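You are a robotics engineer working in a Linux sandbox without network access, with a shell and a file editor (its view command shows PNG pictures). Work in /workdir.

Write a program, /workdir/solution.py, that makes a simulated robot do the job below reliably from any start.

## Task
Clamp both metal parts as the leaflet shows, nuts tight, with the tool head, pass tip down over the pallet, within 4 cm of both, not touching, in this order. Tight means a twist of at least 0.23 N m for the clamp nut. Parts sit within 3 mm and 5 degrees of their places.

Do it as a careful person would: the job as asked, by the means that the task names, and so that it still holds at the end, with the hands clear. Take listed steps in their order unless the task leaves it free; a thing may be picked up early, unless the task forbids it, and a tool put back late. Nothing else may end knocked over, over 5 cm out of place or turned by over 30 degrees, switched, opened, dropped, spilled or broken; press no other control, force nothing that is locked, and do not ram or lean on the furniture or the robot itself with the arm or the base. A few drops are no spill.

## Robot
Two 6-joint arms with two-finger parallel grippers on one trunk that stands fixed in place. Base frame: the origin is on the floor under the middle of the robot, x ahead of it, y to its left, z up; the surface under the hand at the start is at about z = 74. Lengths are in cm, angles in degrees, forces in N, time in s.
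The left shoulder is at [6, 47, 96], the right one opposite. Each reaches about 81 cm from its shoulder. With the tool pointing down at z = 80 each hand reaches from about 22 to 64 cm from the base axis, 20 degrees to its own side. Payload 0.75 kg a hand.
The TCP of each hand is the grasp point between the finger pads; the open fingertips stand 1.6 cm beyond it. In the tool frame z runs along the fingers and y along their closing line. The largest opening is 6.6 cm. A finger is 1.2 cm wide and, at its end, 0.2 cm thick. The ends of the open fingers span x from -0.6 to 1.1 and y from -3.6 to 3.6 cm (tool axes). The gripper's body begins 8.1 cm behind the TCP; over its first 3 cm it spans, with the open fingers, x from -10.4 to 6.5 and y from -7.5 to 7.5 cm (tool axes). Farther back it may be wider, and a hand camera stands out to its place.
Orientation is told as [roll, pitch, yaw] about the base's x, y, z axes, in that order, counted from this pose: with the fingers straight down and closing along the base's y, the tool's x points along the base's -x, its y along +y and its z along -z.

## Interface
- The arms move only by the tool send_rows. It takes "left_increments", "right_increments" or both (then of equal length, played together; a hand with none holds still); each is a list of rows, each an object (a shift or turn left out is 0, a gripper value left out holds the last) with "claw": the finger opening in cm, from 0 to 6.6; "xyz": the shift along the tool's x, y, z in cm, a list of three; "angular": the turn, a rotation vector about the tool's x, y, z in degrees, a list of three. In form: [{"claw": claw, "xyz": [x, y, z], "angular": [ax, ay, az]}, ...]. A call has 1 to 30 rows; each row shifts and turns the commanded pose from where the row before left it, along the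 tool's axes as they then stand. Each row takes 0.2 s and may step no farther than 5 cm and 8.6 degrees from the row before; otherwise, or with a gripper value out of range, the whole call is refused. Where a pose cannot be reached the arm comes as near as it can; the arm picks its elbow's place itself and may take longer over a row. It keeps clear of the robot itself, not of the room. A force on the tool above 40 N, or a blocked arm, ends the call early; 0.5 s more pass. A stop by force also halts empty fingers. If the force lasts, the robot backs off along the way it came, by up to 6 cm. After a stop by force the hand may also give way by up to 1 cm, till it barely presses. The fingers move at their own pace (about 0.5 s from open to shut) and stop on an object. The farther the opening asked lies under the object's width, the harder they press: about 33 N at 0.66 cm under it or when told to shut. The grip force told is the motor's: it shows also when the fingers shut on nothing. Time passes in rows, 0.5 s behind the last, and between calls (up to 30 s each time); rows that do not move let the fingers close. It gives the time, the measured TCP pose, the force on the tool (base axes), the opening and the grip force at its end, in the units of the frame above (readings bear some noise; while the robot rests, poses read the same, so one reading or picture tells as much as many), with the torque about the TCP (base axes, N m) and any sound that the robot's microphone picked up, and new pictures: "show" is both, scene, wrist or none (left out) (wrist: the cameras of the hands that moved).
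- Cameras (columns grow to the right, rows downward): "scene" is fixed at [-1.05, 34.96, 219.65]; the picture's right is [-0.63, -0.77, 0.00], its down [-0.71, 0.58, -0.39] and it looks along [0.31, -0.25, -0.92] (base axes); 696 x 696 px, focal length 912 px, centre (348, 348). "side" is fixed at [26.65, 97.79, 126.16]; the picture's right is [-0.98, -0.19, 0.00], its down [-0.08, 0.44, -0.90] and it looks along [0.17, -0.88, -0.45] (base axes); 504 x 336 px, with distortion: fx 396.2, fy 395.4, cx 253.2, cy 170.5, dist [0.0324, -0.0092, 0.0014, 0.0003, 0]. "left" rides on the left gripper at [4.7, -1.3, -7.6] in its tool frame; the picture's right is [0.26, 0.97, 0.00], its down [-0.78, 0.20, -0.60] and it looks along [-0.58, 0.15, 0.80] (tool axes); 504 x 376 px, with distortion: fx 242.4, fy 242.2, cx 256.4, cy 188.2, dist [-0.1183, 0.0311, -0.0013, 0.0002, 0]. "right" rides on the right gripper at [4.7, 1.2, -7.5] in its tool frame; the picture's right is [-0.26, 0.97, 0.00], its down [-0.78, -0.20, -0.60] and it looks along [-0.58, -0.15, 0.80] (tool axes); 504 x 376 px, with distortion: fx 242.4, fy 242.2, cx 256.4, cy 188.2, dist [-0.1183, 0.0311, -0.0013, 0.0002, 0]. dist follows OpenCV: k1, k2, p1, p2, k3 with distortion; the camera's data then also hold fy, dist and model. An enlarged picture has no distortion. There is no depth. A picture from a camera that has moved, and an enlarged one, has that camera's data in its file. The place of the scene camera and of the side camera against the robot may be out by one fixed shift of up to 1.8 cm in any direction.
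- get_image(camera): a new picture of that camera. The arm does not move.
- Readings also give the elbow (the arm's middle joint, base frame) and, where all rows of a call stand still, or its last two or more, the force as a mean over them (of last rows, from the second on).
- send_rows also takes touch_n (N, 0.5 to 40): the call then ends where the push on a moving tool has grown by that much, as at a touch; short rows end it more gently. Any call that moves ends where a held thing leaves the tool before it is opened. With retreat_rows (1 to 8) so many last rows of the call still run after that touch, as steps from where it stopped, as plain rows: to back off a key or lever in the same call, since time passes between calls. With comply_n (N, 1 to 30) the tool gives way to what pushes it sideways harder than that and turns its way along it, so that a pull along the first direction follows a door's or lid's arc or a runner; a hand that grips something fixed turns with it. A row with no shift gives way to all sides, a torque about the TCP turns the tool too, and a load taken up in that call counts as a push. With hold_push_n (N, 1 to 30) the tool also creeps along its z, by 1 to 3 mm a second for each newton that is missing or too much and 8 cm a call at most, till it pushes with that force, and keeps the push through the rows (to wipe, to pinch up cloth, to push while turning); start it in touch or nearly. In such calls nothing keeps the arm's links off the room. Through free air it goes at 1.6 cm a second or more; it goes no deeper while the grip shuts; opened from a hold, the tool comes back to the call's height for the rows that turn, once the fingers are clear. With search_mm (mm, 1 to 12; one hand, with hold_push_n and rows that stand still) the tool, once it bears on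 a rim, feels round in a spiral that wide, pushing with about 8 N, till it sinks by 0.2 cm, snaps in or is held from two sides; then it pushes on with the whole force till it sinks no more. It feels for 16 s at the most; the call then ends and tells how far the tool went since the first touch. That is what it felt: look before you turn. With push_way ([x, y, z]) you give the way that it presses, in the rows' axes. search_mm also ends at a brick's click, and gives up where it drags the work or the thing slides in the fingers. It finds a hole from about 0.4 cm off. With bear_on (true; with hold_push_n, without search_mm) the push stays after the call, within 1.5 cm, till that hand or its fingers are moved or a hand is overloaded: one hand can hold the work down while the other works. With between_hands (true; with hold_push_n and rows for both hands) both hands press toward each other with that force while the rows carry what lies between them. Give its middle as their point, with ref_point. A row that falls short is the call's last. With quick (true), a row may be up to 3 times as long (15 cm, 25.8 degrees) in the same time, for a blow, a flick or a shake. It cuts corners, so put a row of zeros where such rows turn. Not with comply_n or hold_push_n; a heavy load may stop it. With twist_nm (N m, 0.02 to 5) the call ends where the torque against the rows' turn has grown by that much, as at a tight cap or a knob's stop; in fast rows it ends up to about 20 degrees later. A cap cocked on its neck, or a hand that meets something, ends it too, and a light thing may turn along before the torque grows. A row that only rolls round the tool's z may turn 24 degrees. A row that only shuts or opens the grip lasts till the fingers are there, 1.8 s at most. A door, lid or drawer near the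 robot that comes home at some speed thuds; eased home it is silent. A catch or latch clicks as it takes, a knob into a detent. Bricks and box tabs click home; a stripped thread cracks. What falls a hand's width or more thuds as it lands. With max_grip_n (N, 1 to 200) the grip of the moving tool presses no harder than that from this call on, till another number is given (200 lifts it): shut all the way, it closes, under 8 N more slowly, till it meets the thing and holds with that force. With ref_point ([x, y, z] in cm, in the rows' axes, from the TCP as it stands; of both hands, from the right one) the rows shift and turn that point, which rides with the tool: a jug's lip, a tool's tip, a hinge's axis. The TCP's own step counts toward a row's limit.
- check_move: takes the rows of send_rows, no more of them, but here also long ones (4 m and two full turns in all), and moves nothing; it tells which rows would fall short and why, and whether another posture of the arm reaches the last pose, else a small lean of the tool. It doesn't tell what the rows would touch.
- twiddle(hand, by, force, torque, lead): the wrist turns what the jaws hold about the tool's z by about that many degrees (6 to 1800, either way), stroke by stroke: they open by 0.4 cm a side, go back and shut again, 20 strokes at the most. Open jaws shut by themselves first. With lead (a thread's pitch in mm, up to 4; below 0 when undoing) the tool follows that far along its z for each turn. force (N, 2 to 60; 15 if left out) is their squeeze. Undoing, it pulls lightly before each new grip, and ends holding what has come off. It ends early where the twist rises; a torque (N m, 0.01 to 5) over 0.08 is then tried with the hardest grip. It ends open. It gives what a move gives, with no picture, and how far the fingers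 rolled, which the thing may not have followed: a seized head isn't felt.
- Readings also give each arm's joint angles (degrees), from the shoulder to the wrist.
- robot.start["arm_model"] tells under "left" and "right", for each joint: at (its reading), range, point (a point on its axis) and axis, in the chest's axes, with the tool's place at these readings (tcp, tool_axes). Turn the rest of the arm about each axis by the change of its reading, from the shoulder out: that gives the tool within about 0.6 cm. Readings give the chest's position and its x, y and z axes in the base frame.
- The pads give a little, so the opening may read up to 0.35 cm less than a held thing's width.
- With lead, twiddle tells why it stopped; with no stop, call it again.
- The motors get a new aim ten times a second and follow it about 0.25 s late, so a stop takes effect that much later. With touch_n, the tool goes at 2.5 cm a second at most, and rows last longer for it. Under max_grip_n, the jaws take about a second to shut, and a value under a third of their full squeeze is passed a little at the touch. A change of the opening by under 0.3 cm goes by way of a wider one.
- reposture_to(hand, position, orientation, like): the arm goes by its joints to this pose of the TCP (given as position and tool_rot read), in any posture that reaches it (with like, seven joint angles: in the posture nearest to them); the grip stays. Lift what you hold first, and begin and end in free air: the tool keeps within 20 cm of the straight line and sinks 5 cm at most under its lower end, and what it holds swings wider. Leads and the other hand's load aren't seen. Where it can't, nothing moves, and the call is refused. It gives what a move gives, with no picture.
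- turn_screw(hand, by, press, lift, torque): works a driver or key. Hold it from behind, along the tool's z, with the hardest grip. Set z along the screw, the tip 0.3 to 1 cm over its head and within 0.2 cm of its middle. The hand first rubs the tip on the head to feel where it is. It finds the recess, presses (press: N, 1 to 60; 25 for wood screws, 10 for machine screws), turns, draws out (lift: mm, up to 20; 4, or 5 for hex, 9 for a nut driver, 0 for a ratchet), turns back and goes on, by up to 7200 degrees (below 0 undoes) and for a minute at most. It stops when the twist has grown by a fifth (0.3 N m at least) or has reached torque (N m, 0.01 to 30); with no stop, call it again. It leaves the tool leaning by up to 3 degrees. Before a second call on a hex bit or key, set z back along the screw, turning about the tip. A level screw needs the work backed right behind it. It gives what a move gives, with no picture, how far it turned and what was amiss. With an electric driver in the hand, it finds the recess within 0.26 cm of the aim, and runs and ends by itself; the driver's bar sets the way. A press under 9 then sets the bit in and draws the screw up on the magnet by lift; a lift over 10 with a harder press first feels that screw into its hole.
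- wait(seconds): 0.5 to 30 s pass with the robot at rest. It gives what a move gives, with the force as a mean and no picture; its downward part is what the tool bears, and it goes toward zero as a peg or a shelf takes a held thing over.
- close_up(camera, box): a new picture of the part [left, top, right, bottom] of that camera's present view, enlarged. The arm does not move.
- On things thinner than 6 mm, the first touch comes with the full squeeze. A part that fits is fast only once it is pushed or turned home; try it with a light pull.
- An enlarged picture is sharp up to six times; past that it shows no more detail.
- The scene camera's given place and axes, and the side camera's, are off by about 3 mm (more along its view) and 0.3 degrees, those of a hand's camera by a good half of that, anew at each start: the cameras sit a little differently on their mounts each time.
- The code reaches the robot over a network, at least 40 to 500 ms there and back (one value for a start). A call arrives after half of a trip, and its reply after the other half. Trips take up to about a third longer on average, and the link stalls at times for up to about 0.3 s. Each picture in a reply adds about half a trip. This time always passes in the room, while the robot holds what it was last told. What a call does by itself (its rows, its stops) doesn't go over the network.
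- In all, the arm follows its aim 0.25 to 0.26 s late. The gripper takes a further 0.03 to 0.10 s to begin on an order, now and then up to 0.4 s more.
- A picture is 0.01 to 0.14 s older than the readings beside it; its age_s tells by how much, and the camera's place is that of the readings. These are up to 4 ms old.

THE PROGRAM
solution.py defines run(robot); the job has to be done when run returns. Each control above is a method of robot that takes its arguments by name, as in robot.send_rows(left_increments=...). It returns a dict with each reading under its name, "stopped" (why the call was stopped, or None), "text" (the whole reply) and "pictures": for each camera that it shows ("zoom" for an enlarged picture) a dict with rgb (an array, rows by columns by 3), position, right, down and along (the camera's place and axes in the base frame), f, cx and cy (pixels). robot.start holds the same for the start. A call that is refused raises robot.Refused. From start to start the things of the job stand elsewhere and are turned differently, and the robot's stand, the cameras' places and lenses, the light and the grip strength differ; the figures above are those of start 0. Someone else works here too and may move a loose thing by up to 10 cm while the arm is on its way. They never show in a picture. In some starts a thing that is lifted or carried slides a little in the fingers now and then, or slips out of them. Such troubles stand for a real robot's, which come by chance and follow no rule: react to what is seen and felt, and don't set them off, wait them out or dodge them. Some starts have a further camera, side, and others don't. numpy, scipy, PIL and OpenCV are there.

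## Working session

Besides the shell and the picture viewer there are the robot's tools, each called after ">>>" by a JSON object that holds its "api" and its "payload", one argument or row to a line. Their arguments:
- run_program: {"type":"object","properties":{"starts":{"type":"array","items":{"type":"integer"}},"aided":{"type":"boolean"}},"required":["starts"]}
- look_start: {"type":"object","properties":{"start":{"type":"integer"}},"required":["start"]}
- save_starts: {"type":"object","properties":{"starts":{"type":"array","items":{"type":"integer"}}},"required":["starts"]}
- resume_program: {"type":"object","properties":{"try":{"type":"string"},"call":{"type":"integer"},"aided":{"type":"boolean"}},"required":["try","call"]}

Start 0 reads:
time_s: 0.0
left_position: [32.75, 13.62, 101.23]
left_tool_rot: [0.6, 0.4, 0.0]
left_wrist_force: [-0.7, -0.1, 0.2]
left_wrist_torque: [0.02, 0.04, -0.01]
left_grip_width: 6.59
left_finger_force: 0.0
left_joint angles: [51.3, 14.2, 0.0, 80.4, 0.0, 86.2, 51.3]
left_elbow: [14.19, 36.8, 123.59]
right_position: [36.79, -19.88, 101.84]
right_tool_rot: [-0.4, 0.6, 0.0]
right_wrist_force: [0.2, -0.1, -0.5]
right_wrist_torque: [0.0, -0.02, 0.03]
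right_grip_width: 6.59
right_finger_force: 0.1
right_joint angles: [41.3, 10.7, 0.0, 84.3, 0.1, 85.8, 41.3]
right_elbow: [14.6, -39.51, 124.4]
chest position: [0.01, 0.0, 96.0]
chest axes: [[1.0, 0.0, 0.0], [0.0, 1.0, 0.0], [0.0, 0.0, 1.0]]
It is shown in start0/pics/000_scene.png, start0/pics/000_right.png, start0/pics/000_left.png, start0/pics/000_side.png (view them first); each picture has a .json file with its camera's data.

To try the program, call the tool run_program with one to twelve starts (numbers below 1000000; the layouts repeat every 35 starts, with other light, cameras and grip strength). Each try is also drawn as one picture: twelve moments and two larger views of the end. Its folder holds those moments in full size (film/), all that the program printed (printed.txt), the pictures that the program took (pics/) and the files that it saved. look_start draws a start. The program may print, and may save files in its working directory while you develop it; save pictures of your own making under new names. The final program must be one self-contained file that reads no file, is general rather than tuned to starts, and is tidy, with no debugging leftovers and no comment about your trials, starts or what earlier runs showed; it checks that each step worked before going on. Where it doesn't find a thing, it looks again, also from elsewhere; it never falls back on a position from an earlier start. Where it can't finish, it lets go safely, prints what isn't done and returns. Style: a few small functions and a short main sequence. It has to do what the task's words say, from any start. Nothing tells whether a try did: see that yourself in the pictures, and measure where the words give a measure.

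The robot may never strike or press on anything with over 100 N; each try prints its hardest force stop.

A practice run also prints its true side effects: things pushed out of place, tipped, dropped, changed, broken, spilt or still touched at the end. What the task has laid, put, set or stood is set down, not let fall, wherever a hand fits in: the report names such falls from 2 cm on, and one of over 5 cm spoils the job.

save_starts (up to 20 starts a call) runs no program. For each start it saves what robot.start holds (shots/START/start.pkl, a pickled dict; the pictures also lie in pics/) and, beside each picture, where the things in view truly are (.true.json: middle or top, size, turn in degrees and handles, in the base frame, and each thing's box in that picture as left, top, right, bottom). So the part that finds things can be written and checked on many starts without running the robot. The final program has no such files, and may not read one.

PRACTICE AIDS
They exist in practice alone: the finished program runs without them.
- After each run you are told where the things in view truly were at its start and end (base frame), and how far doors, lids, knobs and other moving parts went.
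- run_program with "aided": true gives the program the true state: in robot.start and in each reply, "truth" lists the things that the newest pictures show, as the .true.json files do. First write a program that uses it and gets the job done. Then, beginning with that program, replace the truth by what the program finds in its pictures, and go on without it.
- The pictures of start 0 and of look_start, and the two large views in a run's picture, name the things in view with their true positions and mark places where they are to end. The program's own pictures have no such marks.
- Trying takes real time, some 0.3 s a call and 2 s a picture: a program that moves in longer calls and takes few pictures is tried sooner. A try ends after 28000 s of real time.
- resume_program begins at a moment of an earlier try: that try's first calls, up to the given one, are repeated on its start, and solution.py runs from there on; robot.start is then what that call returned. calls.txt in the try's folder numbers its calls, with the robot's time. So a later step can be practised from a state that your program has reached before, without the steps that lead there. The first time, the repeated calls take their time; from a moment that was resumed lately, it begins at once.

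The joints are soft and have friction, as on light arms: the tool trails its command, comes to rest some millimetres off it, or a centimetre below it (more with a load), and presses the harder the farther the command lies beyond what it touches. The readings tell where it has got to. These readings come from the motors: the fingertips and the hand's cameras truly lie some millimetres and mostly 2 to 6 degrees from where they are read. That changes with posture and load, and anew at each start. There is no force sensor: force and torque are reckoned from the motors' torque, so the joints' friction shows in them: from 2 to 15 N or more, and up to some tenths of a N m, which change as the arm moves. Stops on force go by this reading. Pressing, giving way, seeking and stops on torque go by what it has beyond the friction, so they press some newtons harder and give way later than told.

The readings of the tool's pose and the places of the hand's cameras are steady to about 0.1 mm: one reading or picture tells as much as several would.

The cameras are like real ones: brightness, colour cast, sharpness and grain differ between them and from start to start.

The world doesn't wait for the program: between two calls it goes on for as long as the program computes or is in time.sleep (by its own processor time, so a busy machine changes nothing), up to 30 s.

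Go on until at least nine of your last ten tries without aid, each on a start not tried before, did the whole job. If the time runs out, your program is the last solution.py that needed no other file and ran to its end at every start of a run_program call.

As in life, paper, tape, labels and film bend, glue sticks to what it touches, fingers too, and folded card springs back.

```bash
cd /workdir; ls -laR . | head -60; for f in start0/pics/*.json; do echo $f; cat $f; echo; done; nproc; free -g; python3 -c "import numpy, scipy, cv2, PIL, sys; print(sys.version, numpy.__version__, scipy.__version__, cv2.__version__)"; pip list 2>/dev/null
```

```text
.:
total 16
drwxr-xr-x  4 agent agent 4096 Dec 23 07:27 .
drwxr-xr-x 22 root  root  4096 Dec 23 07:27 ..
drwxr-xr-x  2 agent agent 4096 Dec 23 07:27 pics
drwxr-xr-x  3 agent agent 4096 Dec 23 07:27 start0

./pics:
total 8
drwxr-xr-x 2 agent agent 4096 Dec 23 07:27 .
drwxr-xr-x 4 agent agent 4096 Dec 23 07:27 ..

./start0:
total 12
drwxr-xr-x 3 agent agent 4096 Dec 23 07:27 .
drwxr-xr-x 4 agent agent 4096 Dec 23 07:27 ..
drwxr-xr-x 2 agent agent 4096 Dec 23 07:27 pics

./start0/pics:
total 1532
drwxr-xr-x 2 agent agent   4096 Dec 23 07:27 .
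drwxr-xr-x 3 agent agent   4096 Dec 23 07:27 ..
-rw-r--r-- 1 agent agent    273 Jan  1  1970 000_left.json
-rw-r--r-- 1 agent agent 289711 Jan  1  1970 000_left.png
-rw-r--r-- 1 agent agent    277 Jan  1  1970 000_right.json
-rw-r--r-- 1 agent agent 237016 Jan  1  1970 000_right.png
-rw-r--r-- 1 agent agent    197 Jan  1  1970 000_scene.json
-rw-r--r-- 1 agent agent 739660 Jan  1  1970 000_scene.png
-rw-r--r-- 1 agent agent    274 Jan  1  1970 000_side.json
-rw-r--r-- 1 agent agent 270830 Jan  1  1970 000_side.png
start0/pics/000_left.json
{"position": [28.08, 12.23, 108.76], "right": [-0.2527, 0.9674, 0.0142], "down": [0.782, 0.1955, 0.5918], "along": [0.5697, 0.1607, -0.806], "f": 242.4, "cx": 256.4, "cy": 188.2, "fy": 242.2, "dist": [-0.1183, 0.0311, -0.0013, 0.0002, 0], "model": "radial", "age_s": 0.034}
start0/pics/000_right.json
{"position": [32.19, -18.5, 109.48], "right": [0.2587, 0.9659, -0.0093], "down": [0.7824, -0.2038, 0.5885], "along": [0.5666, -0.1595, -0.8084], "f": 242.4, "cx": 256.4, "cy": 188.2, "fy": 242.2, "dist": [-0.1183, 0.0311, -0.0013, 0.0002, 0], "model": "radial", "age_s": 0.023}
start0/pics/000_scene.json
{"position": [-1.05, 34.96, 219.65], "right": [-0.6329, -0.7742, 0.0], "down": [-0.7114, 0.5816, -0.3945], "along": [0.3054, -0.2497, -0.9189], "f": 911.9, "cx": 348.0, "cy": 348.0, "age_s": 0.096}
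start0/pics/000_side.json
{"position": [26.65, 97.79, 126.16], "right": [-0.9825, -0.1862, 0.0], "down": [-0.083, 0.4381, -0.8951], "along": [0.1667, -0.8794, -0.4459], "f": 396.2, "cx": 253.2, "cy": 170.5, "fy": 395.4, "dist": [0.0324, -0.0092, 0.0014, 0.0003, 0], "model": "radial", "age_s": 0.055}
2
               total        used        free      shared  buff/cache   available
Mem:               3           0           3           0           0           3
Swap:              0           0           0
3.13.15 (main, Aug  5 2026, 12:25:43) [GCC 15.3.0] 2.3.5 1.16.1 4.12.0
```

View /workdir/start0/pics/000_scene.png

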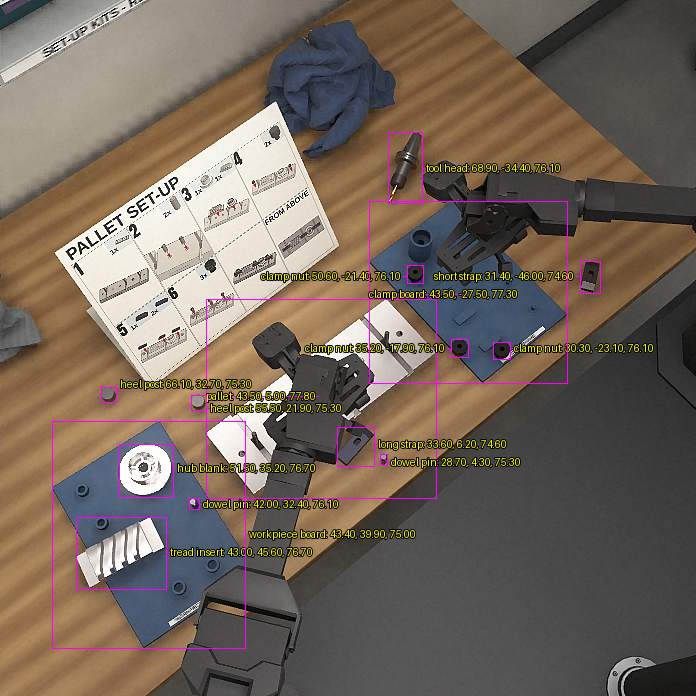

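View /workdir/start0/pics/000_right.png

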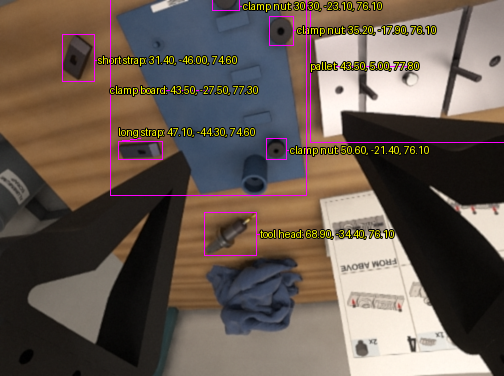

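View /workdir/start0/pics/000_left.png

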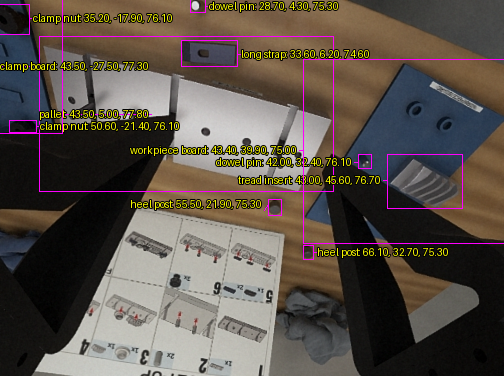

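View /workdir/start0/pics/000_side.png

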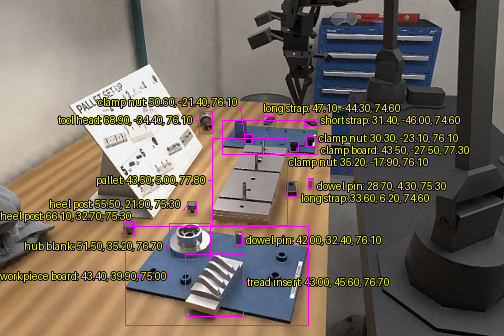

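```bash
cd /workdir; cat > solution.py <<'E'
import pickle
from PIL import Image
def run(robot):
    print(robot.start.keys())
    print({k:v for k,v in robot.start.items() if k not in ('pictures',)})
    for i,b in enumerate([[50,90,350,390],[60,210,180,330],[130,170,250,290],[170,140,290,260],[220,100,340,220],[100,270,220,390],[160,240,280,360],[220,200,340,320]]):
        r=robot.close_up(camera='scene',box=b)
        p=r['pictures']['zoom']
        print({k:v for k,v in p.items() if k!='rgb'},p['rgb'].shape, r['text'])
E
```

```text
(no output)
```

>>> {"api": "run_program", "payload": {
  "starts": [0],
  "aided": true
}}

```text
start 0: the program ran to its end; ended at 1 s after 8 calls; force stops 0; side effects: none; picture: runs/001_start0/film.png
truly, at the start (base frame, cm): pallet middle [43.5, 5.0, 77.8], turned -90.0 degrees; dowel pin middle [42.0, 32.4, 76.1], turned 99.0 degrees; dowel pin middle [28.7, 4.3, 75.3], turned 13.0 degrees; tread insert middle [43.0, 45.6, 76.7], turned -100.0 degrees; hub blank middle [51.5, 35.2, 76.7], turned -95.0 degrees; heel post middle [55.5, 21.9, 75.3], turned 8.0 degrees; heel post middle [66.1, 32.7, 75.3], turned 14.0 degrees; long strap middle [33.6, 6.2, 74.6], turned -80.0 degrees; long strap middle [47.1, -44.3, 74.6], turned 80.0 degrees; short strap middle [31.4, -46.0, 74.6], turned 124.0 degrees; clamp nut middle [30.3, -23.1, 76.1], turned -21.0 degrees; clamp nut middle [50.6, -21.4, 76.1], turned -64.0 degrees; clamp nut middle [35.2, -17.9, 76.1], turned -130.0 degrees; tool head middle [68.9, -34.4, 76.1], turned -148.0 degrees; clamp board middle [43.5, -27.5, 77.3], turned -90.0 degrees; workpiece board middle [43.4, 39.9, 75.0], turned -95.0 degrees
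truly, at the end (base frame, cm): pallet middle [43.5, 5.0, 77.8], turned -90.0 degrees; dowel pin middle [42.0, 32.4, 76.1], turned 99.0 degrees; dowel pin middle [28.7, 4.3, 75.3], turned 13.0 degrees; tread insert middle [43.0, 45.6, 76.7], turned -100.0 degrees; hub blank middle [51.5, 35.2, 76.7], turned -95.0 degrees; heel post middle [55.5, 21.9, 75.3], turned 8.0 degrees; heel post middle [66.1, 32.7, 75.3], turned 14.0 degrees; long strap middle [33.6, 6.2, 74.6], turned -80.0 degrees; long strap middle [47.1, -44.3, 74.6], turned 80.0 degrees; short strap middle [31.4, -46.0, 74.6], turned 124.0 degrees; clamp nut middle [30.3, -23.1, 76.1], turned -21.0 degrees; clamp nut middle [50.6, -21.4, 76.1], turned -64.0 degrees; clamp nut middle [35.2, -17.9, 76.1], turned -130.0 degrees; tool head middle [68.9, -34.4, 76.1], turned -148.0 degrees; clamp board middle [43.5, -27.5, 77.3], turned -90.0 degrees; workpiece board middle [43.4, 39.9, 75.0], turned -95.0 degrees
se], 'tcp': [36.79, -19.88, 5.84], 'tool_axes': [[-0.9999, -0.0001, 0.0103], [-0.0002, 1.0, -0.0077], [-0.0103, -0.0077, -0.9999]]}}}
{'position': array([ -1.05,  34.96, 219.65]), 'right': array([-0.6329, -0.7742,  0.    ]), 'down': array([-0.7114,  0.5816, -0.3945]), 'along': array([ 0.3054, -0.2497, -0.9189]), 'f': 2115.6, 'cx': 691.4, 'cy': 598.6, 'age_s': 0.09} (696, 696, 3) 2.32 times; it has an f, cx and cy of its own
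{'position': array([ -1.05,  34.96, 219.65]), 'right': array([-0.6329, -0.7742,  0.    ]), 'down': array([-0.7114,  0.5816, -0.3945]), 'along': array([ 0.3054, -0.2497, -0.9189]), 'f': 5289.0, 'cx': 1670.4, 'cy': 800.4, 'age_s': 0.047} (696, 696, 3) 5.80 times; it has an f, cx and cy of its own
{'position': array([ -1.05,  34.96, 219.65]), 'right': array([-0.6329, -0.7742,  0.    ]), 'down': array([-0.7114,  0.5816, -0.3945]), 'along': array([ 0.3054, -0.2497, -0.9189]), 'f': 5289.0, 'cx': 1264.4, 'cy': 1032.4, 'age_s': 0.07} (696, 696, 3) 5.80 times; it has an f, cx and cy of its own
{'position': array([ -1.05,  34.96, 219.65]), 'right': array([-0.6329, -0.7742,  0.    ]), 'down': array([-0.7114,  0.5816, -0.3945]), 'along': array([ 0.3054, -0.2497, -0.9189]), 'f': 5289.0, 'cx': 1032.4, 'cy': 1206.4, 'age_s': 0.084} (696, 696, 3) 5.80 times; it has an f, cx and cy of its own
{'position': array([ -1.05,  34.96, 219.65]), 'right': array([-0.6329, -0.7742,  0.    ]), 'down': array([-0.7114,  0.5816, -0.3945]), 'along': array([ 0.3054, -0.2497, -0.9189]), 'f': 5289.0, 'cx': 742.4, 'cy': 1438.4, 'age_s': 0.041} (696, 696, 3) 5.80 times; it has an f, cx and cy of its own
{'position': array([ -1.05,  34.96, 219.65]), 'right': array([-0.6329, -0.7742,  0.    ]), 'down': array([-0.7114,  0.5816, -0.3945]), 'along': array([ 0.3054, -0.2497, -0.9189]), 'f': 5289.0, 'cx': 1438.4, 'cy': 452.4, 'age_s': 0.064} (696, 696, 3) 5.80 times; it has an f, cx and cy of its own
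{'position': array([ -1.05,  34.96, 219.65]), 'right': array([-0.6329, -0.7742,  0.    ]), 'down': array([-0.7114,  0.5816, -0.3945]), 'along': array([ 0.3054, -0.2497, -0.9189]), 'f': 5289.0, 'cx': 1090.4, 'cy': 626.4, 'age_s': 0.078} (696, 696, 3) 5.80 times; it has an f, cx and cy of its own
{'position': array([ -1.05,  34.96, 219.65]), 'right': array([-0.6329, -0.7742,  0.    ]), 'down': array([-0.7114,  0.5816, -0.3945]), 'along': array([ 0.3054, -0.2497, -0.9189]), 'f': 5289.0, 'cx': 742.4, 'cy': 858.4, 'age_s': 0.101} (696, 696, 3) 5.80 times; it has an f, cx and cy of its own
```

>>> {"api": "save_starts", "payload": {
  "starts": [0,1,2,3,4,5,6,7,8,9,10,11,12,13,14,15,16,17,18,19]
}}

```text
shots/0: start.pkl, pics/000_scene.true.json, pics/000_right.true.json, pics/000_left.true.json, pics/000_side.true.json
shots/1: start.pkl, pics/000_scene.true.json, pics/000_right.true.json, pics/000_left.true.json, pics/000_side.true.json
shots/2: start.pkl, pics/000_scene.true.json, pics/000_right.true.json, pics/000_left.true.json, pics/000_side.true.json
shots/3: start.pkl, pics/000_scene.true.json, pics/000_right.true.json, pics/000_left.true.json, pics/000_side.true.json
shots/4: start.pkl, pics/000_scene.true.json, pics/000_right.true.json, pics/000_left.true.json, pics/000_side.true.json
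shots/5: start.pkl, pics/000_scene.true.json, pics/000_right.true.json, pics/000_left.true.json, pics/000_side.true.json
shots/6: start.pkl, pics/000_scene.true.json, pics/000_right.true.json, pics/000_left.true.json, pics/000_side.true.json
shots/7: start.pkl, pics/000_scene.true.json, pics/000_right.true.json, pics/000_left.true.json, pics/000_side.true.json
shots/8: start.pkl, pics/000_scene.true.json, pics/000_right.true.json, pics/000_left.true.json, pics/000_side.true.json
shots/9: start.pkl, pics/000_scene.true.json, pics/000_right.true.json, pics/000_left.true.json, pics/000_side.true.json
shots/10: start.pkl, pics/000_scene.true.json, pics/000_right.true.json, pics/000_left.true.json, pics/000_side.true.json
shots/11: start.pkl, pics/000_scene.true.json, pics/000_right.true.json, pics/000_left.true.json, pics/000_side.true.json
shots/12: start.pkl, pics/000_scene.true.json, pics/000_right.true.json, pics/000_left.true.json, pics/000_side.true.json
shots/13: start.pkl, pics/000_scene.true.json, pics/000_right.true.json, pics/000_left.true.json, pics/000_side.true.json
shots/14: start.pkl, pics/000_scene.true.json, pics/000_right.true.json, pics/000_left.true.json, pics/000_side.true.json
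shots/15: start.pkl, pics/000_scene.true.json, pics/000_right.true.json, pics/000_left.true.json, pics/000_side.true.json
shots/16: start.pkl, pics/000_scene.true.json, pics/000_right.true.json, pics/000_left.true.json, pics/000_side.true.json
shots/17: start.pkl, pics/000_scene.true.json, pics/000_right.true.json, pics/000_left.true.json, pics/000_side.true.json
shots/18: start.pkl, pics/000_scene.true.json, pics/000_right.true.json, pics/000_left.true.json, pics/000_side.true.json
shots/19: start.pkl, pics/000_scene.true.json, pics/000_right.true.json, pics/000_left.true.json, pics/000_side.true.json
```

```bash
cd /workdir; ls -R runs/001_start0 | head -50; cat runs/001_start0/printed.txt | head -c 7000; cat runs/001_start0/calls.txt
```

```text
runs/001_start0:
calls.txt
film
film.png
pics
printed.txt
solution.py

runs/001_start0/film:
00_0s.png
01_0s.png
02_0s.png
03_0s.png
04_0s.png
05_0s.png
06_1s.png
07_1s.png
08_1s.png
09_1s.png
10_1s.png
11_1s.png

runs/001_start0/pics:
000_left.json
000_left.png
000_right.json
000_right.png
000_scene.json
000_scene.png
000_side.json
000_side.png
001_zoom.json
001_zoom.png
002_zoom.json
002_zoom.png
003_zoom.json
003_zoom.png
004_zoom.json
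004_zoom.png
005_zoom.json
005_zoom.png
006_zoom.json
006_zoom.png
007_zoom.json
007_zoom.png
008_zoom.json
008_zoom.png
dict_keys(['stopped', 'text', 'time_s', 'left_position', 'left_tool_rot', 'left_wrist_force', 'left_wrist_torque', 'left_grip_width', 'left_finger_force', 'left_joint angles', 'left_elbow', 'right_position', 'right_tool_rot', 'right_wrist_force', 'right_wrist_torque', 'right_grip_width', 'right_finger_force', 'right_joint angles', 'right_elbow', 'chest position', 'chest axes', 'truth', 'pictures', 'arm_model'])
{'stopped': None, 'text': 'time_s: 0.0\nleft_position: [32.75, 13.62, 101.23]\nleft_tool_rot: [0.6, 0.4, 0.0]\nleft_wrist_force: [-0.7, -0.1, 0.2]\nleft_wrist_torque: [0.02, 0.04, -0.01]\nleft_grip_width: 6.59\nleft_finger_force: 0.0\nleft_joint angles: [51.3, 14.2, 0.0, 80.4, 0.0, 86.2, 51.3]\nleft_elbow: [14.19, 36.8, 123.59]\nright_position: [36.79, -19.88, 101.84]\nright_tool_rot: [-0.4, 0.6, 0.0]\nright_wrist_force: [0.2, -0.1, -0.5]\nright_wrist_torque: [0.0, -0.02, 0.03]\nright_grip_width: 6.59\nright_finger_force: 0.1\nright_joint angles: [41.3, 10.7, 0.0, 84.3, 0.1, 85.8, 41.3]\nright_elbow: [14.6, -39.51, 124.4]\nchest position: [0.01, 0.0, 96.0]\nchest axes: [[1.0, 0.0, 0.0], [0.0, 1.0, 0.0], [0.0, 0.0, 1.0]]', 'time_s': 0.0, 'left_position': [32.75, 13.62, 101.23], 'left_tool_rot': [0.6, 0.4, 0.0], 'left_wrist_force': [-0.7, -0.1, 0.2], 'left_wrist_torque': [0.02, 0.04, -0.01], 'left_grip_width': 6.59, 'left_finger_force': 0.0, 'left_joint angles': [51.3, 14.2, 0.0, 80.4, 0.0, 86.2, 51.3], 'left_elbow': [14.19, 36.8, 123.59], 'right_position': [36.79, -19.88, 101.84], 'right_tool_rot': [-0.4, 0.6, 0.0], 'right_wrist_force': [0.2, -0.1, -0.5], 'right_wrist_torque': [0.0, -0.02, 0.03], 'right_grip_width': 6.59, 'right_finger_force': 0.1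, 'right_joint angles': [41.3, 10.7, 0.0, 84.3, 0.1, 85.8, 41.3], 'right_elbow': [14.6, -39.51, 124.4], 'chest position': [0.01, 0.0, 96.0], 'chest axes': [[1.0, 0.0, 0.0], [0.0, 1.0, 0.0], [0.0, 0.0, 1.0]], 'truth': [{'name': 'pallet', 'centre': [43.5, 5.0, 77.8], 'size': [38.4, 13.0, 7.6], 'yaw': -90.0, 'tilt': 0, 'foot_top_z': [74.0, 81.6]}, {'name': 'dowel pin', 'centre': [42.0, 32.4, 76.1], 'size': [1.2, 1.2, 2.6], 'yaw': 99.0, 'tilt': 0, 'foot_top_z': [74.8, 77.4]}, {'name': 'dowel pin', 'centre': [28.7, 4.3, 75.3], 'size': [1.2, 1.2, 2.6], 'yaw': 13.0, 'tilt': 0, 'foot_top_z': [74.0, 76.6]}, {'name': 'tread insert', 'centre': [43.0, 45.6, 76.7], 'size': [12.6, 5.4, 3.8], 'yaw': -100.0, 'tilt': 0, 'foot_top_z': [74.8, 78.6]}, {'name': 'hub blank', 'centre': [51.5, 35.2, 76.7], 'size': [8.4, 8.4, 3.8], 'yaw': -95.0, 'tilt': 0, 'foot_top_z': [74.8, 78.6]}, {'name': 'heel post', 'centre': [55.5, 21.9, 75.3], 'size': [2.2, 2.2, 2.6], 'yaw': 8.0, 'tilt': 0, 'foot_top_z': [74.0, 76.6]}, {'name': 'heel post', 'centre': [66.1, 32.7, 75.3], 'size': [2.2, 2.2, 2.6], 'yaw': 14.0, 'tilt': 0, 'foot_top_z': [74.0, 76.6]}, {'name': 'long strap', 'centre': [33.6, 6.2, 74.6], 'size': [7.0, 2.4, 1.2], 'yaw': -80.0, 'tilt': 0, 'foot_top_z': [74.0, 75.2]}, {'name': 'long strap', 'centre': [47.1, -44.3, 74.6], 'size': [7.0, 2.4, 1.2], 'yaw': 80.0, 'tilt': 0, 'foot_top_z': [74.0, 75.2]}, {'name': 'short strap', 'centre': [31.4, -46.0, 74.6], 'size': [5.8, 2.4, 1.2], 'yaw': 124.0, 'tilt': 0, 'foot_top_z': [74.0, 75.2]}, {'name': 'clamp nut', 'centre': [30.3, -23.1, 76.1], 'size': [2.8, 2.8, 2.6], 'yaw': -21.0, 'tilt': 0, 'foot_top_z': [74.8, 77.4]}, {'name': 'clamp nut', 'centre': [50.6, -21.4, 76.1], 'size': [2.8, 2.8, 2.6], 'yaw': -64.0, 'tilt': 0, 'foot_top_z': [74.8, 77.4]}, {'name':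 'clamp nut', 'centre': [35.2, -17.9, 76.1], 'size': [2.8, 2.8, 2.6], 'yaw': -130.0, 'tilt': 0, 'foot_top_z': [74.8, 77.4]}, {'name': 'tool head', 'centre': [68.9, -34.4, 76.1], 'size': [4.6, 4.6, 14.5], 'yaw': -148.0, 'tilt': 79, 'foot_top_z': [71.8, 80.4]}, {'name': 'clamp board', 'centre': [43.5, -27.5, 77.3], 'size': [20.0, 30.0, 6.6], 'yaw': -90.0, 'tilt': 0, 'foot_top_z': [74.0, 80.6]}, {'name': 'workpiece board', 'centre': [43.4, 39.9, 75.0], 'size': [20.0, 30.0, 2.0], 'yaw': -95.0, 'tilt': 0, 'foot_top_z': [74.0, 76.0]}], 'arm_model': {'left': {'at': [51.33, 14.18, 0.0, 80.41, -0.02, 86.2, 51.26], 'range': [[-175.0, 175.0], [-104.0, 70.0], [0.0, 0.0], [2.0, 178.0], [-175.0, 175.0], [-105.0, 126.0], [-175.0, 175.0]], 'point': [[6.0, 47.0, -4.8], [6.0, 47.0, 0.0], [6.0, 47.0, 0.0], [14.2, 36.75, 27.63], [26.66, 21.19, 26.03], [32.89, 13.41, 25.22], [32.8, 13.52, 14.75]], 'axis': [[0.0, 0.0, -1.0], [0.7808, 0.6248, 0.0], [0.0, 0.0, 0.0], [0.7808, 0.6248, 0.0], [-0.6228, 0.7782, 0.08], [0.7808, 0.6248, 0.0003], [0.0084, -0.0109, 0.9999]], 'slides': [False, False, False, False, False, False, False], 'tcp': [32.73, 13.62, 5.25], 'tool_axes': [[-1.0, 0.0005, 0.0076], [0.0005, 0.9999, 0.0109], [-0.0076, 0.0109, -0.9999]]}, 'right': {'at': [41.34, 10.65, 0.0, 84.27, 0.09, 85.85, 41.28], 'range': [[-175.0, 175.0], [-104.0, 70.0], [0.0, 0.0], [2.0, 178.0], [-175.0, 175.0], [-105.0, 126.0], [-175.0, 175.0]], 'point': [[6.0, -47.0, -4.81], [6.0, -47.0, 0.0], [6.0, -47.0, 0.0], [14.56, -39.47, 28.38], [29.52, -26.31, 26.67], [37.0, -19.73, 25.81], [36.88, -19.81, 15.33]], 'axis': [[0.0, 0.0, 1.0], [-0.6605, 0.7508, 0.0], [0.0, 0.0, 0.0], [-0.6605, 0.7508, 0.0], [0.748, 0.6581, -0.0858], [-0.6604, 0.7509, 0.0016], [-0.0111, -0.0077, -0.9999]], 'slides': [False, False, False, False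, False, False, False], 'tcp': [36.79, -19.88, 5.84], 'tool_axes': [[-0.9999, -0.0001, 0.0103], [-0.0002, 1.0, -0.0077], [-0.0103, -0.0077, -0.9999]]}}}
{'position': array([ -1.05,  34.96, 219.65]), 'right': array([-0.6329, -0.7742,  0.    ]), 'down': array([-0.7114,  0.5816, -0.3945]), 'along': array([ 0.3054, -0.2497, -0.9189]), 'f': 2115.6, 'cx': 691.4, 'cy': 598.6, 'age_s': 0.09} (696, 696, 3) 2.32 times; it has an f, cx and cy of its own
{'position': array([ -1.05,  34.96, 219.65]), 'right': array([-0.6329, -0.7742,  0.    ]), 'down': array([-0.7114,  0.5816, -0.3945]), 'along': array([ 0.3054, -0.2497, -0.9189]), 'f': 5289.0, 'cx': 1670.4, 'cy': 800.4, 'age_s': 0.047} (696, 696, 3) 5.80 times; it has an f, cx and cy of its own
{'position': array([ -1.05,  34.96, 219.65]), 'right': array([-0.6329, -0.7742,  0.    ]), 'down': array([-0.7114,  0.5816, -0.3945]), 'along': array([ 0.3054, -0.2497, -0.9189]), 'f': 5289.0, 'cx': 1264.4, 'cy': 1032.4, 'age_s': 0.07} (696, 696, 3) 5.80 times; it has an f, cx and cy of its own
{'position': array([ -1.05,  34.96, 219.65]), 'right': array([-0.6329, -0.7742,  0.    ]), 'down': array([-0.7114,  0.5816, -0.3945]), 'along': array([ 0.3054, -0.2497, -0.9189]), 'f': 5289.0, 'cx': 1032.4, 'cy': 1206.4, 'age_s': 0.084} (696, 696, 3) 5.80 times; it has an f, cx and cy of its own
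{'position': array([ -1.05,  34.96, 219.65]), 'right': array([-0.6329, -0.7742,  0.    ]), 'down': array([-0.7114,  0.5816, -0.3945]), 'along': array([ 0.3054, -0.2497, -0.9189]), 'f': 5289.0, 'cx': 742.4, 'cy': 1438.4, 'age_s': 0.041} (696, 696, 3) 5.80 times; it has an f, cx and cy of its own
{'position': array([ -1.05,  34.96, 219.65]), 'right': array([-0.6329, -0.7742,  01 0.1 s close_up
2 0.1 s close_up
3 0.2 s close_up
4 0.3 s close_up
5 0.4 s close_up
6 0.5 s close_up
7 0.6 s close_up
8 0.7 s close_up
```

```bash
cd /workdir; cat shots/0/pics/000_scene.true.json; ls shots/*/pics | head -40
```

```text
{"time_s": 0.0, "things": [{"name": "pallet", "centre": [43.5, 5.0, 77.8], "size": [38.4, 13.0, 7.6], "yaw": -90.0, "tilt": 0, "foot_top_z": [74.0, 81.6], "box": [206, 299, 436, 498]}, {"name": "dowel pin", "centre": [42.0, 32.4, 76.1], "size": [1.2, 1.2, 2.6], "yaw": 99.0, "tilt": 0, "foot_top_z": [74.8, 77.4], "box": [189, 498, 199, 509]}, {"name": "dowel pin", "centre": [28.7, 4.3, 75.3], "size": [1.2, 1.2, 2.6], "yaw": 13.0, "tilt": 0, "foot_top_z": [74.0, 76.6], "box": [380, 454, 387, 465]}, {"name": "tread insert", "centre": [43.0, 45.6, 76.7], "size": [12.6, 5.4, 3.8], "yaw": -100.0, "tilt": 0, "foot_top_z": [74.8, 78.6], "box": [76, 517, 166, 589]}, {"name": "hub blank", "centre": [51.5, 35.2, 76.7], "size": [8.4, 8.4, 3.8], "yaw": -95.0, "tilt": 0, "foot_top_z": [74.8, 78.6], "box": [119, 444, 173, 497]}, {"name": "heel post", "centre": [55.5, 21.9, 75.3], "size": [2.2, 2.2, 2.6], "yaw": 8.0, "tilt": 0, "foot_top_z": [74.0, 76.6], "box": [191, 395, 206, 410]}, {"name": "heel post", "centre": [66.1, 32.7, 75.3], "size": [2.2, 2.2, 2.6], "yaw": 14.0, "tilt": 0, "foot_top_z": [74.0, 76.6], "box": [101, 387, 116, 402]}, {"name": "long strap", "centre": [33.6,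 6.2, 74.6], "size": [7.0, 2.4, 1.2], "yaw": -80.0, "tilt": 0, "foot_top_z": [74.0, 75.2], "box": [337, 427, 374, 466]}, {"name": "long strap", "centre": [47.1, -44.3, 74.6], "size": [7.0, 2.4, 1.2], "yaw": 80.0, "tilt": 0, "foot_top_z": [74.0, 75.2]}, {"name": "short strap", "centre": [31.4, -46.0, 74.6], "size": [5.8, 2.4, 1.2], "yaw": 124.0, "tilt": 0, "foot_top_z": [74.0, 75.2], "box": [580, 261, 600, 293]}, {"name": "clamp nut", "centre": [30.3, -23.1, 76.1], "size": [2.8, 2.8, 2.6], "yaw": -21.0, "tilt": 0, "foot_top_z": [74.8, 77.4], "box": [493, 342, 510, 359]}, {"name": "clamp nut", "centre": [50.6, -21.4, 76.1], "size": [2.8, 2.8, 2.6], "yaw": -64.0, "tilt": 0, "foot_top_z": [74.8, 77.4], "box": [407, 265, 423, 283]}, {"name": "clamp nut", "centre": [35.2, -17.9, 76.1], "size": [2.8, 2.8, 2.6], "yaw": -130.0, "tilt": 0, "foot_top_z": [74.8, 77.4], "box": [451, 339, 468, 357]}, {"name": "tool head", "centre": [68.9, -34.4, 76.1], "size": [4.6, 4.6, 14.5], "yaw": -148.0, "tilt": 79, "foot_top_z": [71.8, 80.4], "box": [388, 132, 422, 203]}, {"name": "clamp board", "centre": [43.5, -27.5, 77.3], "size": [20.0, 30.0, 6.6], "yaw": -90.0, "tilt": 0, "foot_top_z": [74.0, 80.6], "box": [369, 201, 567, 383]}, {"name": "workpiece board", "centre": [43.4, 39.9, 75.0], "size": [20.0, 30.0, 2.0], "yaw": -95.0, "tilt": 0, "foot_top_z": [74.0, 76.0], "box": [52, 421, 245, 648]}]}shots/0/pics:
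000_left.json
000_left.png
000_left.true.json
000_right.json
000_right.png
000_right.true.json
000_scene.json
000_scene.png
000_scene.true.json
000_side.json
000_side.png
000_side.true.json

shots/1/pics:
000_left.json
000_left.png
000_left.true.json
000_right.json
000_right.png
000_right.true.json
000_scene.json
000_scene.png
000_scene.true.json
000_side.json
000_side.png
000_side.true.json

shots/10/pics:
000_left.json
000_left.png
000_left.true.json
000_right.json
000_right.png
000_right.true.json
000_scene.json
000_scene.png
000_scene.true.json
000_side.json
000_side.png
```

View /workdir/runs/001_start0/pics/001_zoom.png

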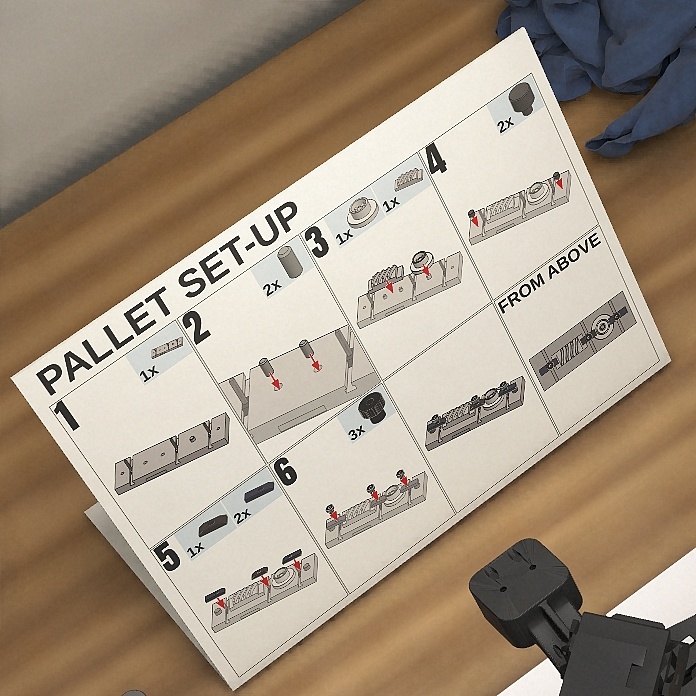

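View /workdir/runs/001_start0/pics/003_zoom.png

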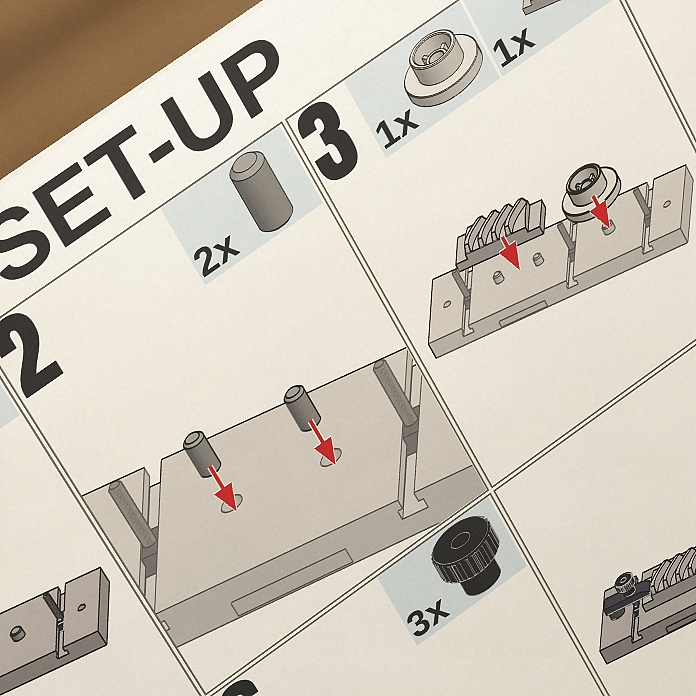

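View /workdir/runs/001_start0/pics/005_zoom.png

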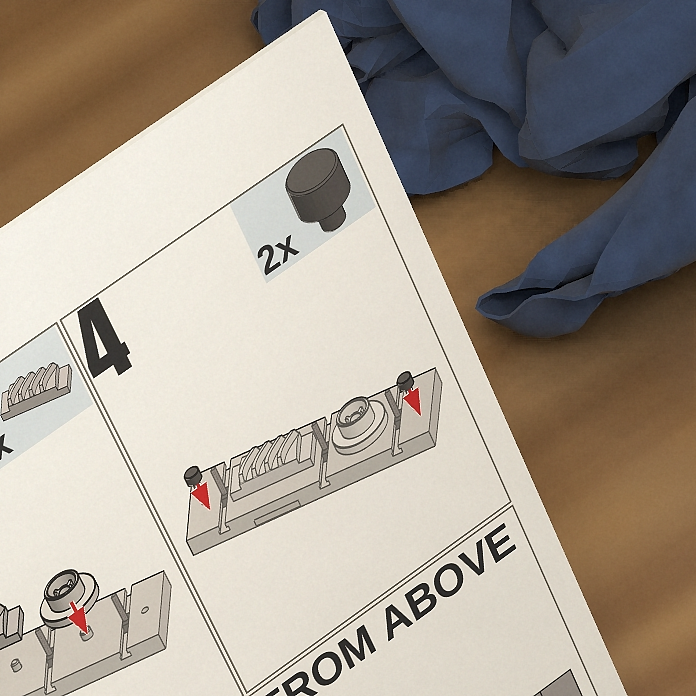

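View /workdir/runs/001_start0/pics/006_zoom.png

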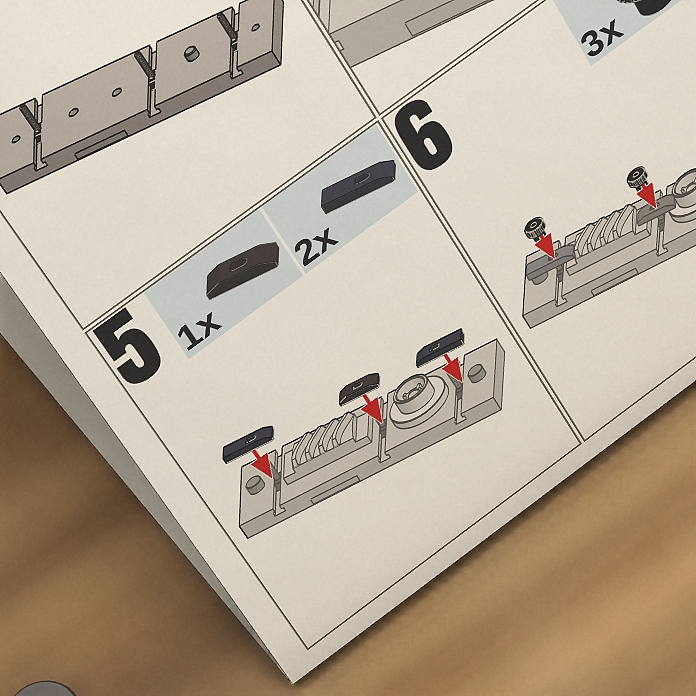

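View /workdir/runs/001_start0/pics/008_zoom.png

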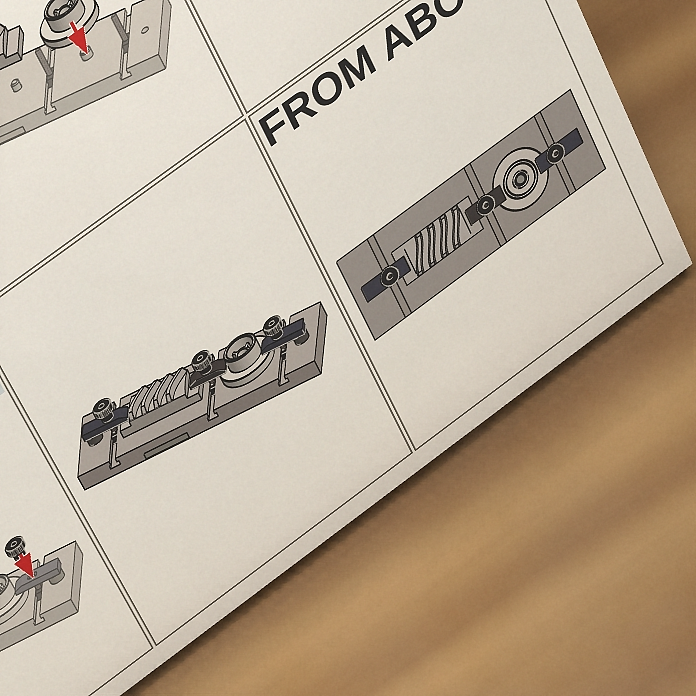

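```bash
cd /workdir; mkdir -p view; cat > /tmp/m.py <<'E'
import pickle, json, numpy as np, cv2
ims=[]
for s in range(20):
    d=pickle.load(open(f'shots/{s}/start.pkl','rb'))
    p=d['pictures']
    print(s, list(p.keys()), 'scene',p['scene']['position'],p['scene']['f'],p['scene']['rgb'].shape, d['left_position'],d['right_position'],d['chest position'], p['left']['f'], p['left']['rgb'].shape)
    ims.append(p['scene']['rgb'])
for k in range(5):
    g=[cv2.resize(i,(696,696)) for i in ims[4*k:4*k+4]]
    m=np.vstack([np.hstack(g[:2]),np.hstack(g[2:])])
    cv2.imwrite(f'view/scenes{k}.png',m[:,:,::-1])
E
python3 /tmp/m.py
```

```text
0 ['scene', 'right', 'left', 'side'] scene [ -1.05  34.96 219.65] 911.9 (696, 696, 3) [32.75, 13.62, 101.23] [36.79, -19.88, 101.84] [0.01, 0.0, 96.0] 242.4 (376, 504, 3)
1 ['scene', 'right', 'left', 'side'] scene [ 72.88 106.83 155.46] 956.1 (696, 696, 3) [32.47, 14.27, 105.16] [32.37, -14.31, 105.35] [-0.0, -0.01, 96.01] 242.4 (376, 504, 3)
2 ['scene', 'right', 'left', 'side'] scene [-19.09 113.88 162.36] 907.0 (696, 696, 3) [38.91, 15.34, 96.25] [33.63, -11.03, 98.77] [-0.01, -0.0, 96.0] 242.4 (376, 504, 3)
3 ['scene', 'right', 'left', 'side'] scene [ 71.94  78.16 190.86] 956.1 (696, 696, 3) [27.82, 8.35, 107.26] [40.81, -33.68, 98.71] [-0.01, -0.0, 96.0] 242.4 (376, 504, 3)
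4 ['scene', 'right', 'left', 'side'] scene [ 21.15 -13.84 218.56] 867.4 (696, 696, 3) [42.69, 27.23, 101.7] [33.6, -11.16, 105.18] [0.02, 0.0, 95.99] 242.4 (376, 504, 3)
5 ['scene', 'right', 'left', 'side'] scene [ 15.85  91.47 142.84] 727.5 (696, 696, 3) [40.04, 12.1, 96.15] [39.91, -25.66, 100.45] [0.0, -0.01, 95.99] 242.4 (376, 504, 3)
6 ['scene', 'right', 'left', 'side'] scene [-11.11  64.99 192.52] 920.0 (696, 696, 3) [33.82, 10.44, 98.23] [41.91, -28.1, 102.13] [0.01, -0.0, 96.01] 242.4 (376, 504, 3)
7 ['scene', 'right', 'left', 'side'] scene [  7.35  70.74 141.62] 760.6 (696, 696, 3) [28.42, 5.71, 104.76] [38.77, -25.44, 98.83] [-0.01, -0.0, 96.0] 242.4 (376, 504, 3)
8 ['scene', 'right', 'left', 'side'] scene [ 41.72  78.98 150.8 ] 681.6 (696, 696, 3) [27.26, 10.07, 107.26] [33.0, -12.81, 102.8] [-0.02, 0.01, 95.99] 242.4 (376, 504, 3)
9 ['scene', 'right', 'left', 'side'] scene [ 40.4   65.03 157.8 ] 597.0 (696, 696, 3) [28.75, 4.08, 105.4] [30.42, -18.12, 107.3] [-0.02, 0.01, 96.01] 242.4 (376, 504, 3)
10 ['scene', 'right', 'left', 'side'] scene [  5.6   91.02 120.36] 947.0 (696, 696, 3) [34.6, 7.62, 102.99] [35.16, -22.71, 106.86] [0.01, 0.0, 96.01] 242.4 (376, 504, 3)
11 ['scene', 'right', 'left', 'side'] scene [  3.54  33.83 220.32] 907.4 (696, 696, 3) [37.89, 17.77, 100.78] [33.58, -11.27, 104.14] [-0.0, -0.0, 96.0] 242.4 (376, 504, 3)
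12 ['scene', 'right', 'left', 'side'] scene [ -5.5  -38.99 213.49] 759.0 (696, 696, 3) [35.35, 1.25, 95.95] [28.3, -34.15, 102.58] [-0.01, -0.03, 96.01] 242.4 (376, 504, 3)
13 ['scene', 'right', 'left', 'side'] scene [-37.48 135.34 148.82] 956.1 (696, 696, 3) [37.96, 17.5, 100.3] [30.7, -17.71, 106.35] [-0.01, -0.0, 96.0] 242.4 (376, 504, 3)
14 ['scene', 'right', 'left', 'side'] scene [ 56.03  13.38 199.4 ] 764.2 (696, 696, 3) [29.86, 19.12, 108.74] [36.2, -66.77, 94.62] [0.0, 0.0, 96.0] 242.4 (376, 504, 3)
15 ['scene', 'right', 'left', 'side'] scene [ 55.96  -8.88 187.22] 799.0 (696, 696, 3) [32.23, 14.72, 106.08] [38.25, -16.89, 98.36] [0.0, 0.0, 95.99] 242.4 (376, 504, 3)
16 ['scene', 'right', 'left', 'side'] scene [  7.75 -72.92 141.19] 867.4 (696, 696, 3) [26.46, 11.94, 108.28] [27.08, -10.39, 107.13] [-0.01, -0.01, 96.0] 242.4 (376, 504, 3)
17 ['scene', 'right', 'left', 'side'] scene [ 23.06   5.68 184.21] 622.5 (696, 696, 3) [34.16, 9.47, 100.35] [38.4, -16.52, 96.15] [-0.0, -0.0, 96.02] 242.4 (376, 504, 3)
18 ['scene', 'right', 'left', 'side'] scene [  6.33  20.74 217.16] 956.1 (696, 696, 3) [36.56, 20.31, 99.19] [37.97, -17.59, 100.38] [0.0, -0.0, 95.99] 242.4 (376, 504, 3)
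19 ['scene', 'right', 'left', 'side'] scene [ 25.12 -19.94 184.17] 666.3 (696, 696, 3) [35.1, 4.47, 96.03] [33.74, -31.97, 108.24] [-0.01, -0.0, 95.99] 242.4 (376, 504, 3)
```

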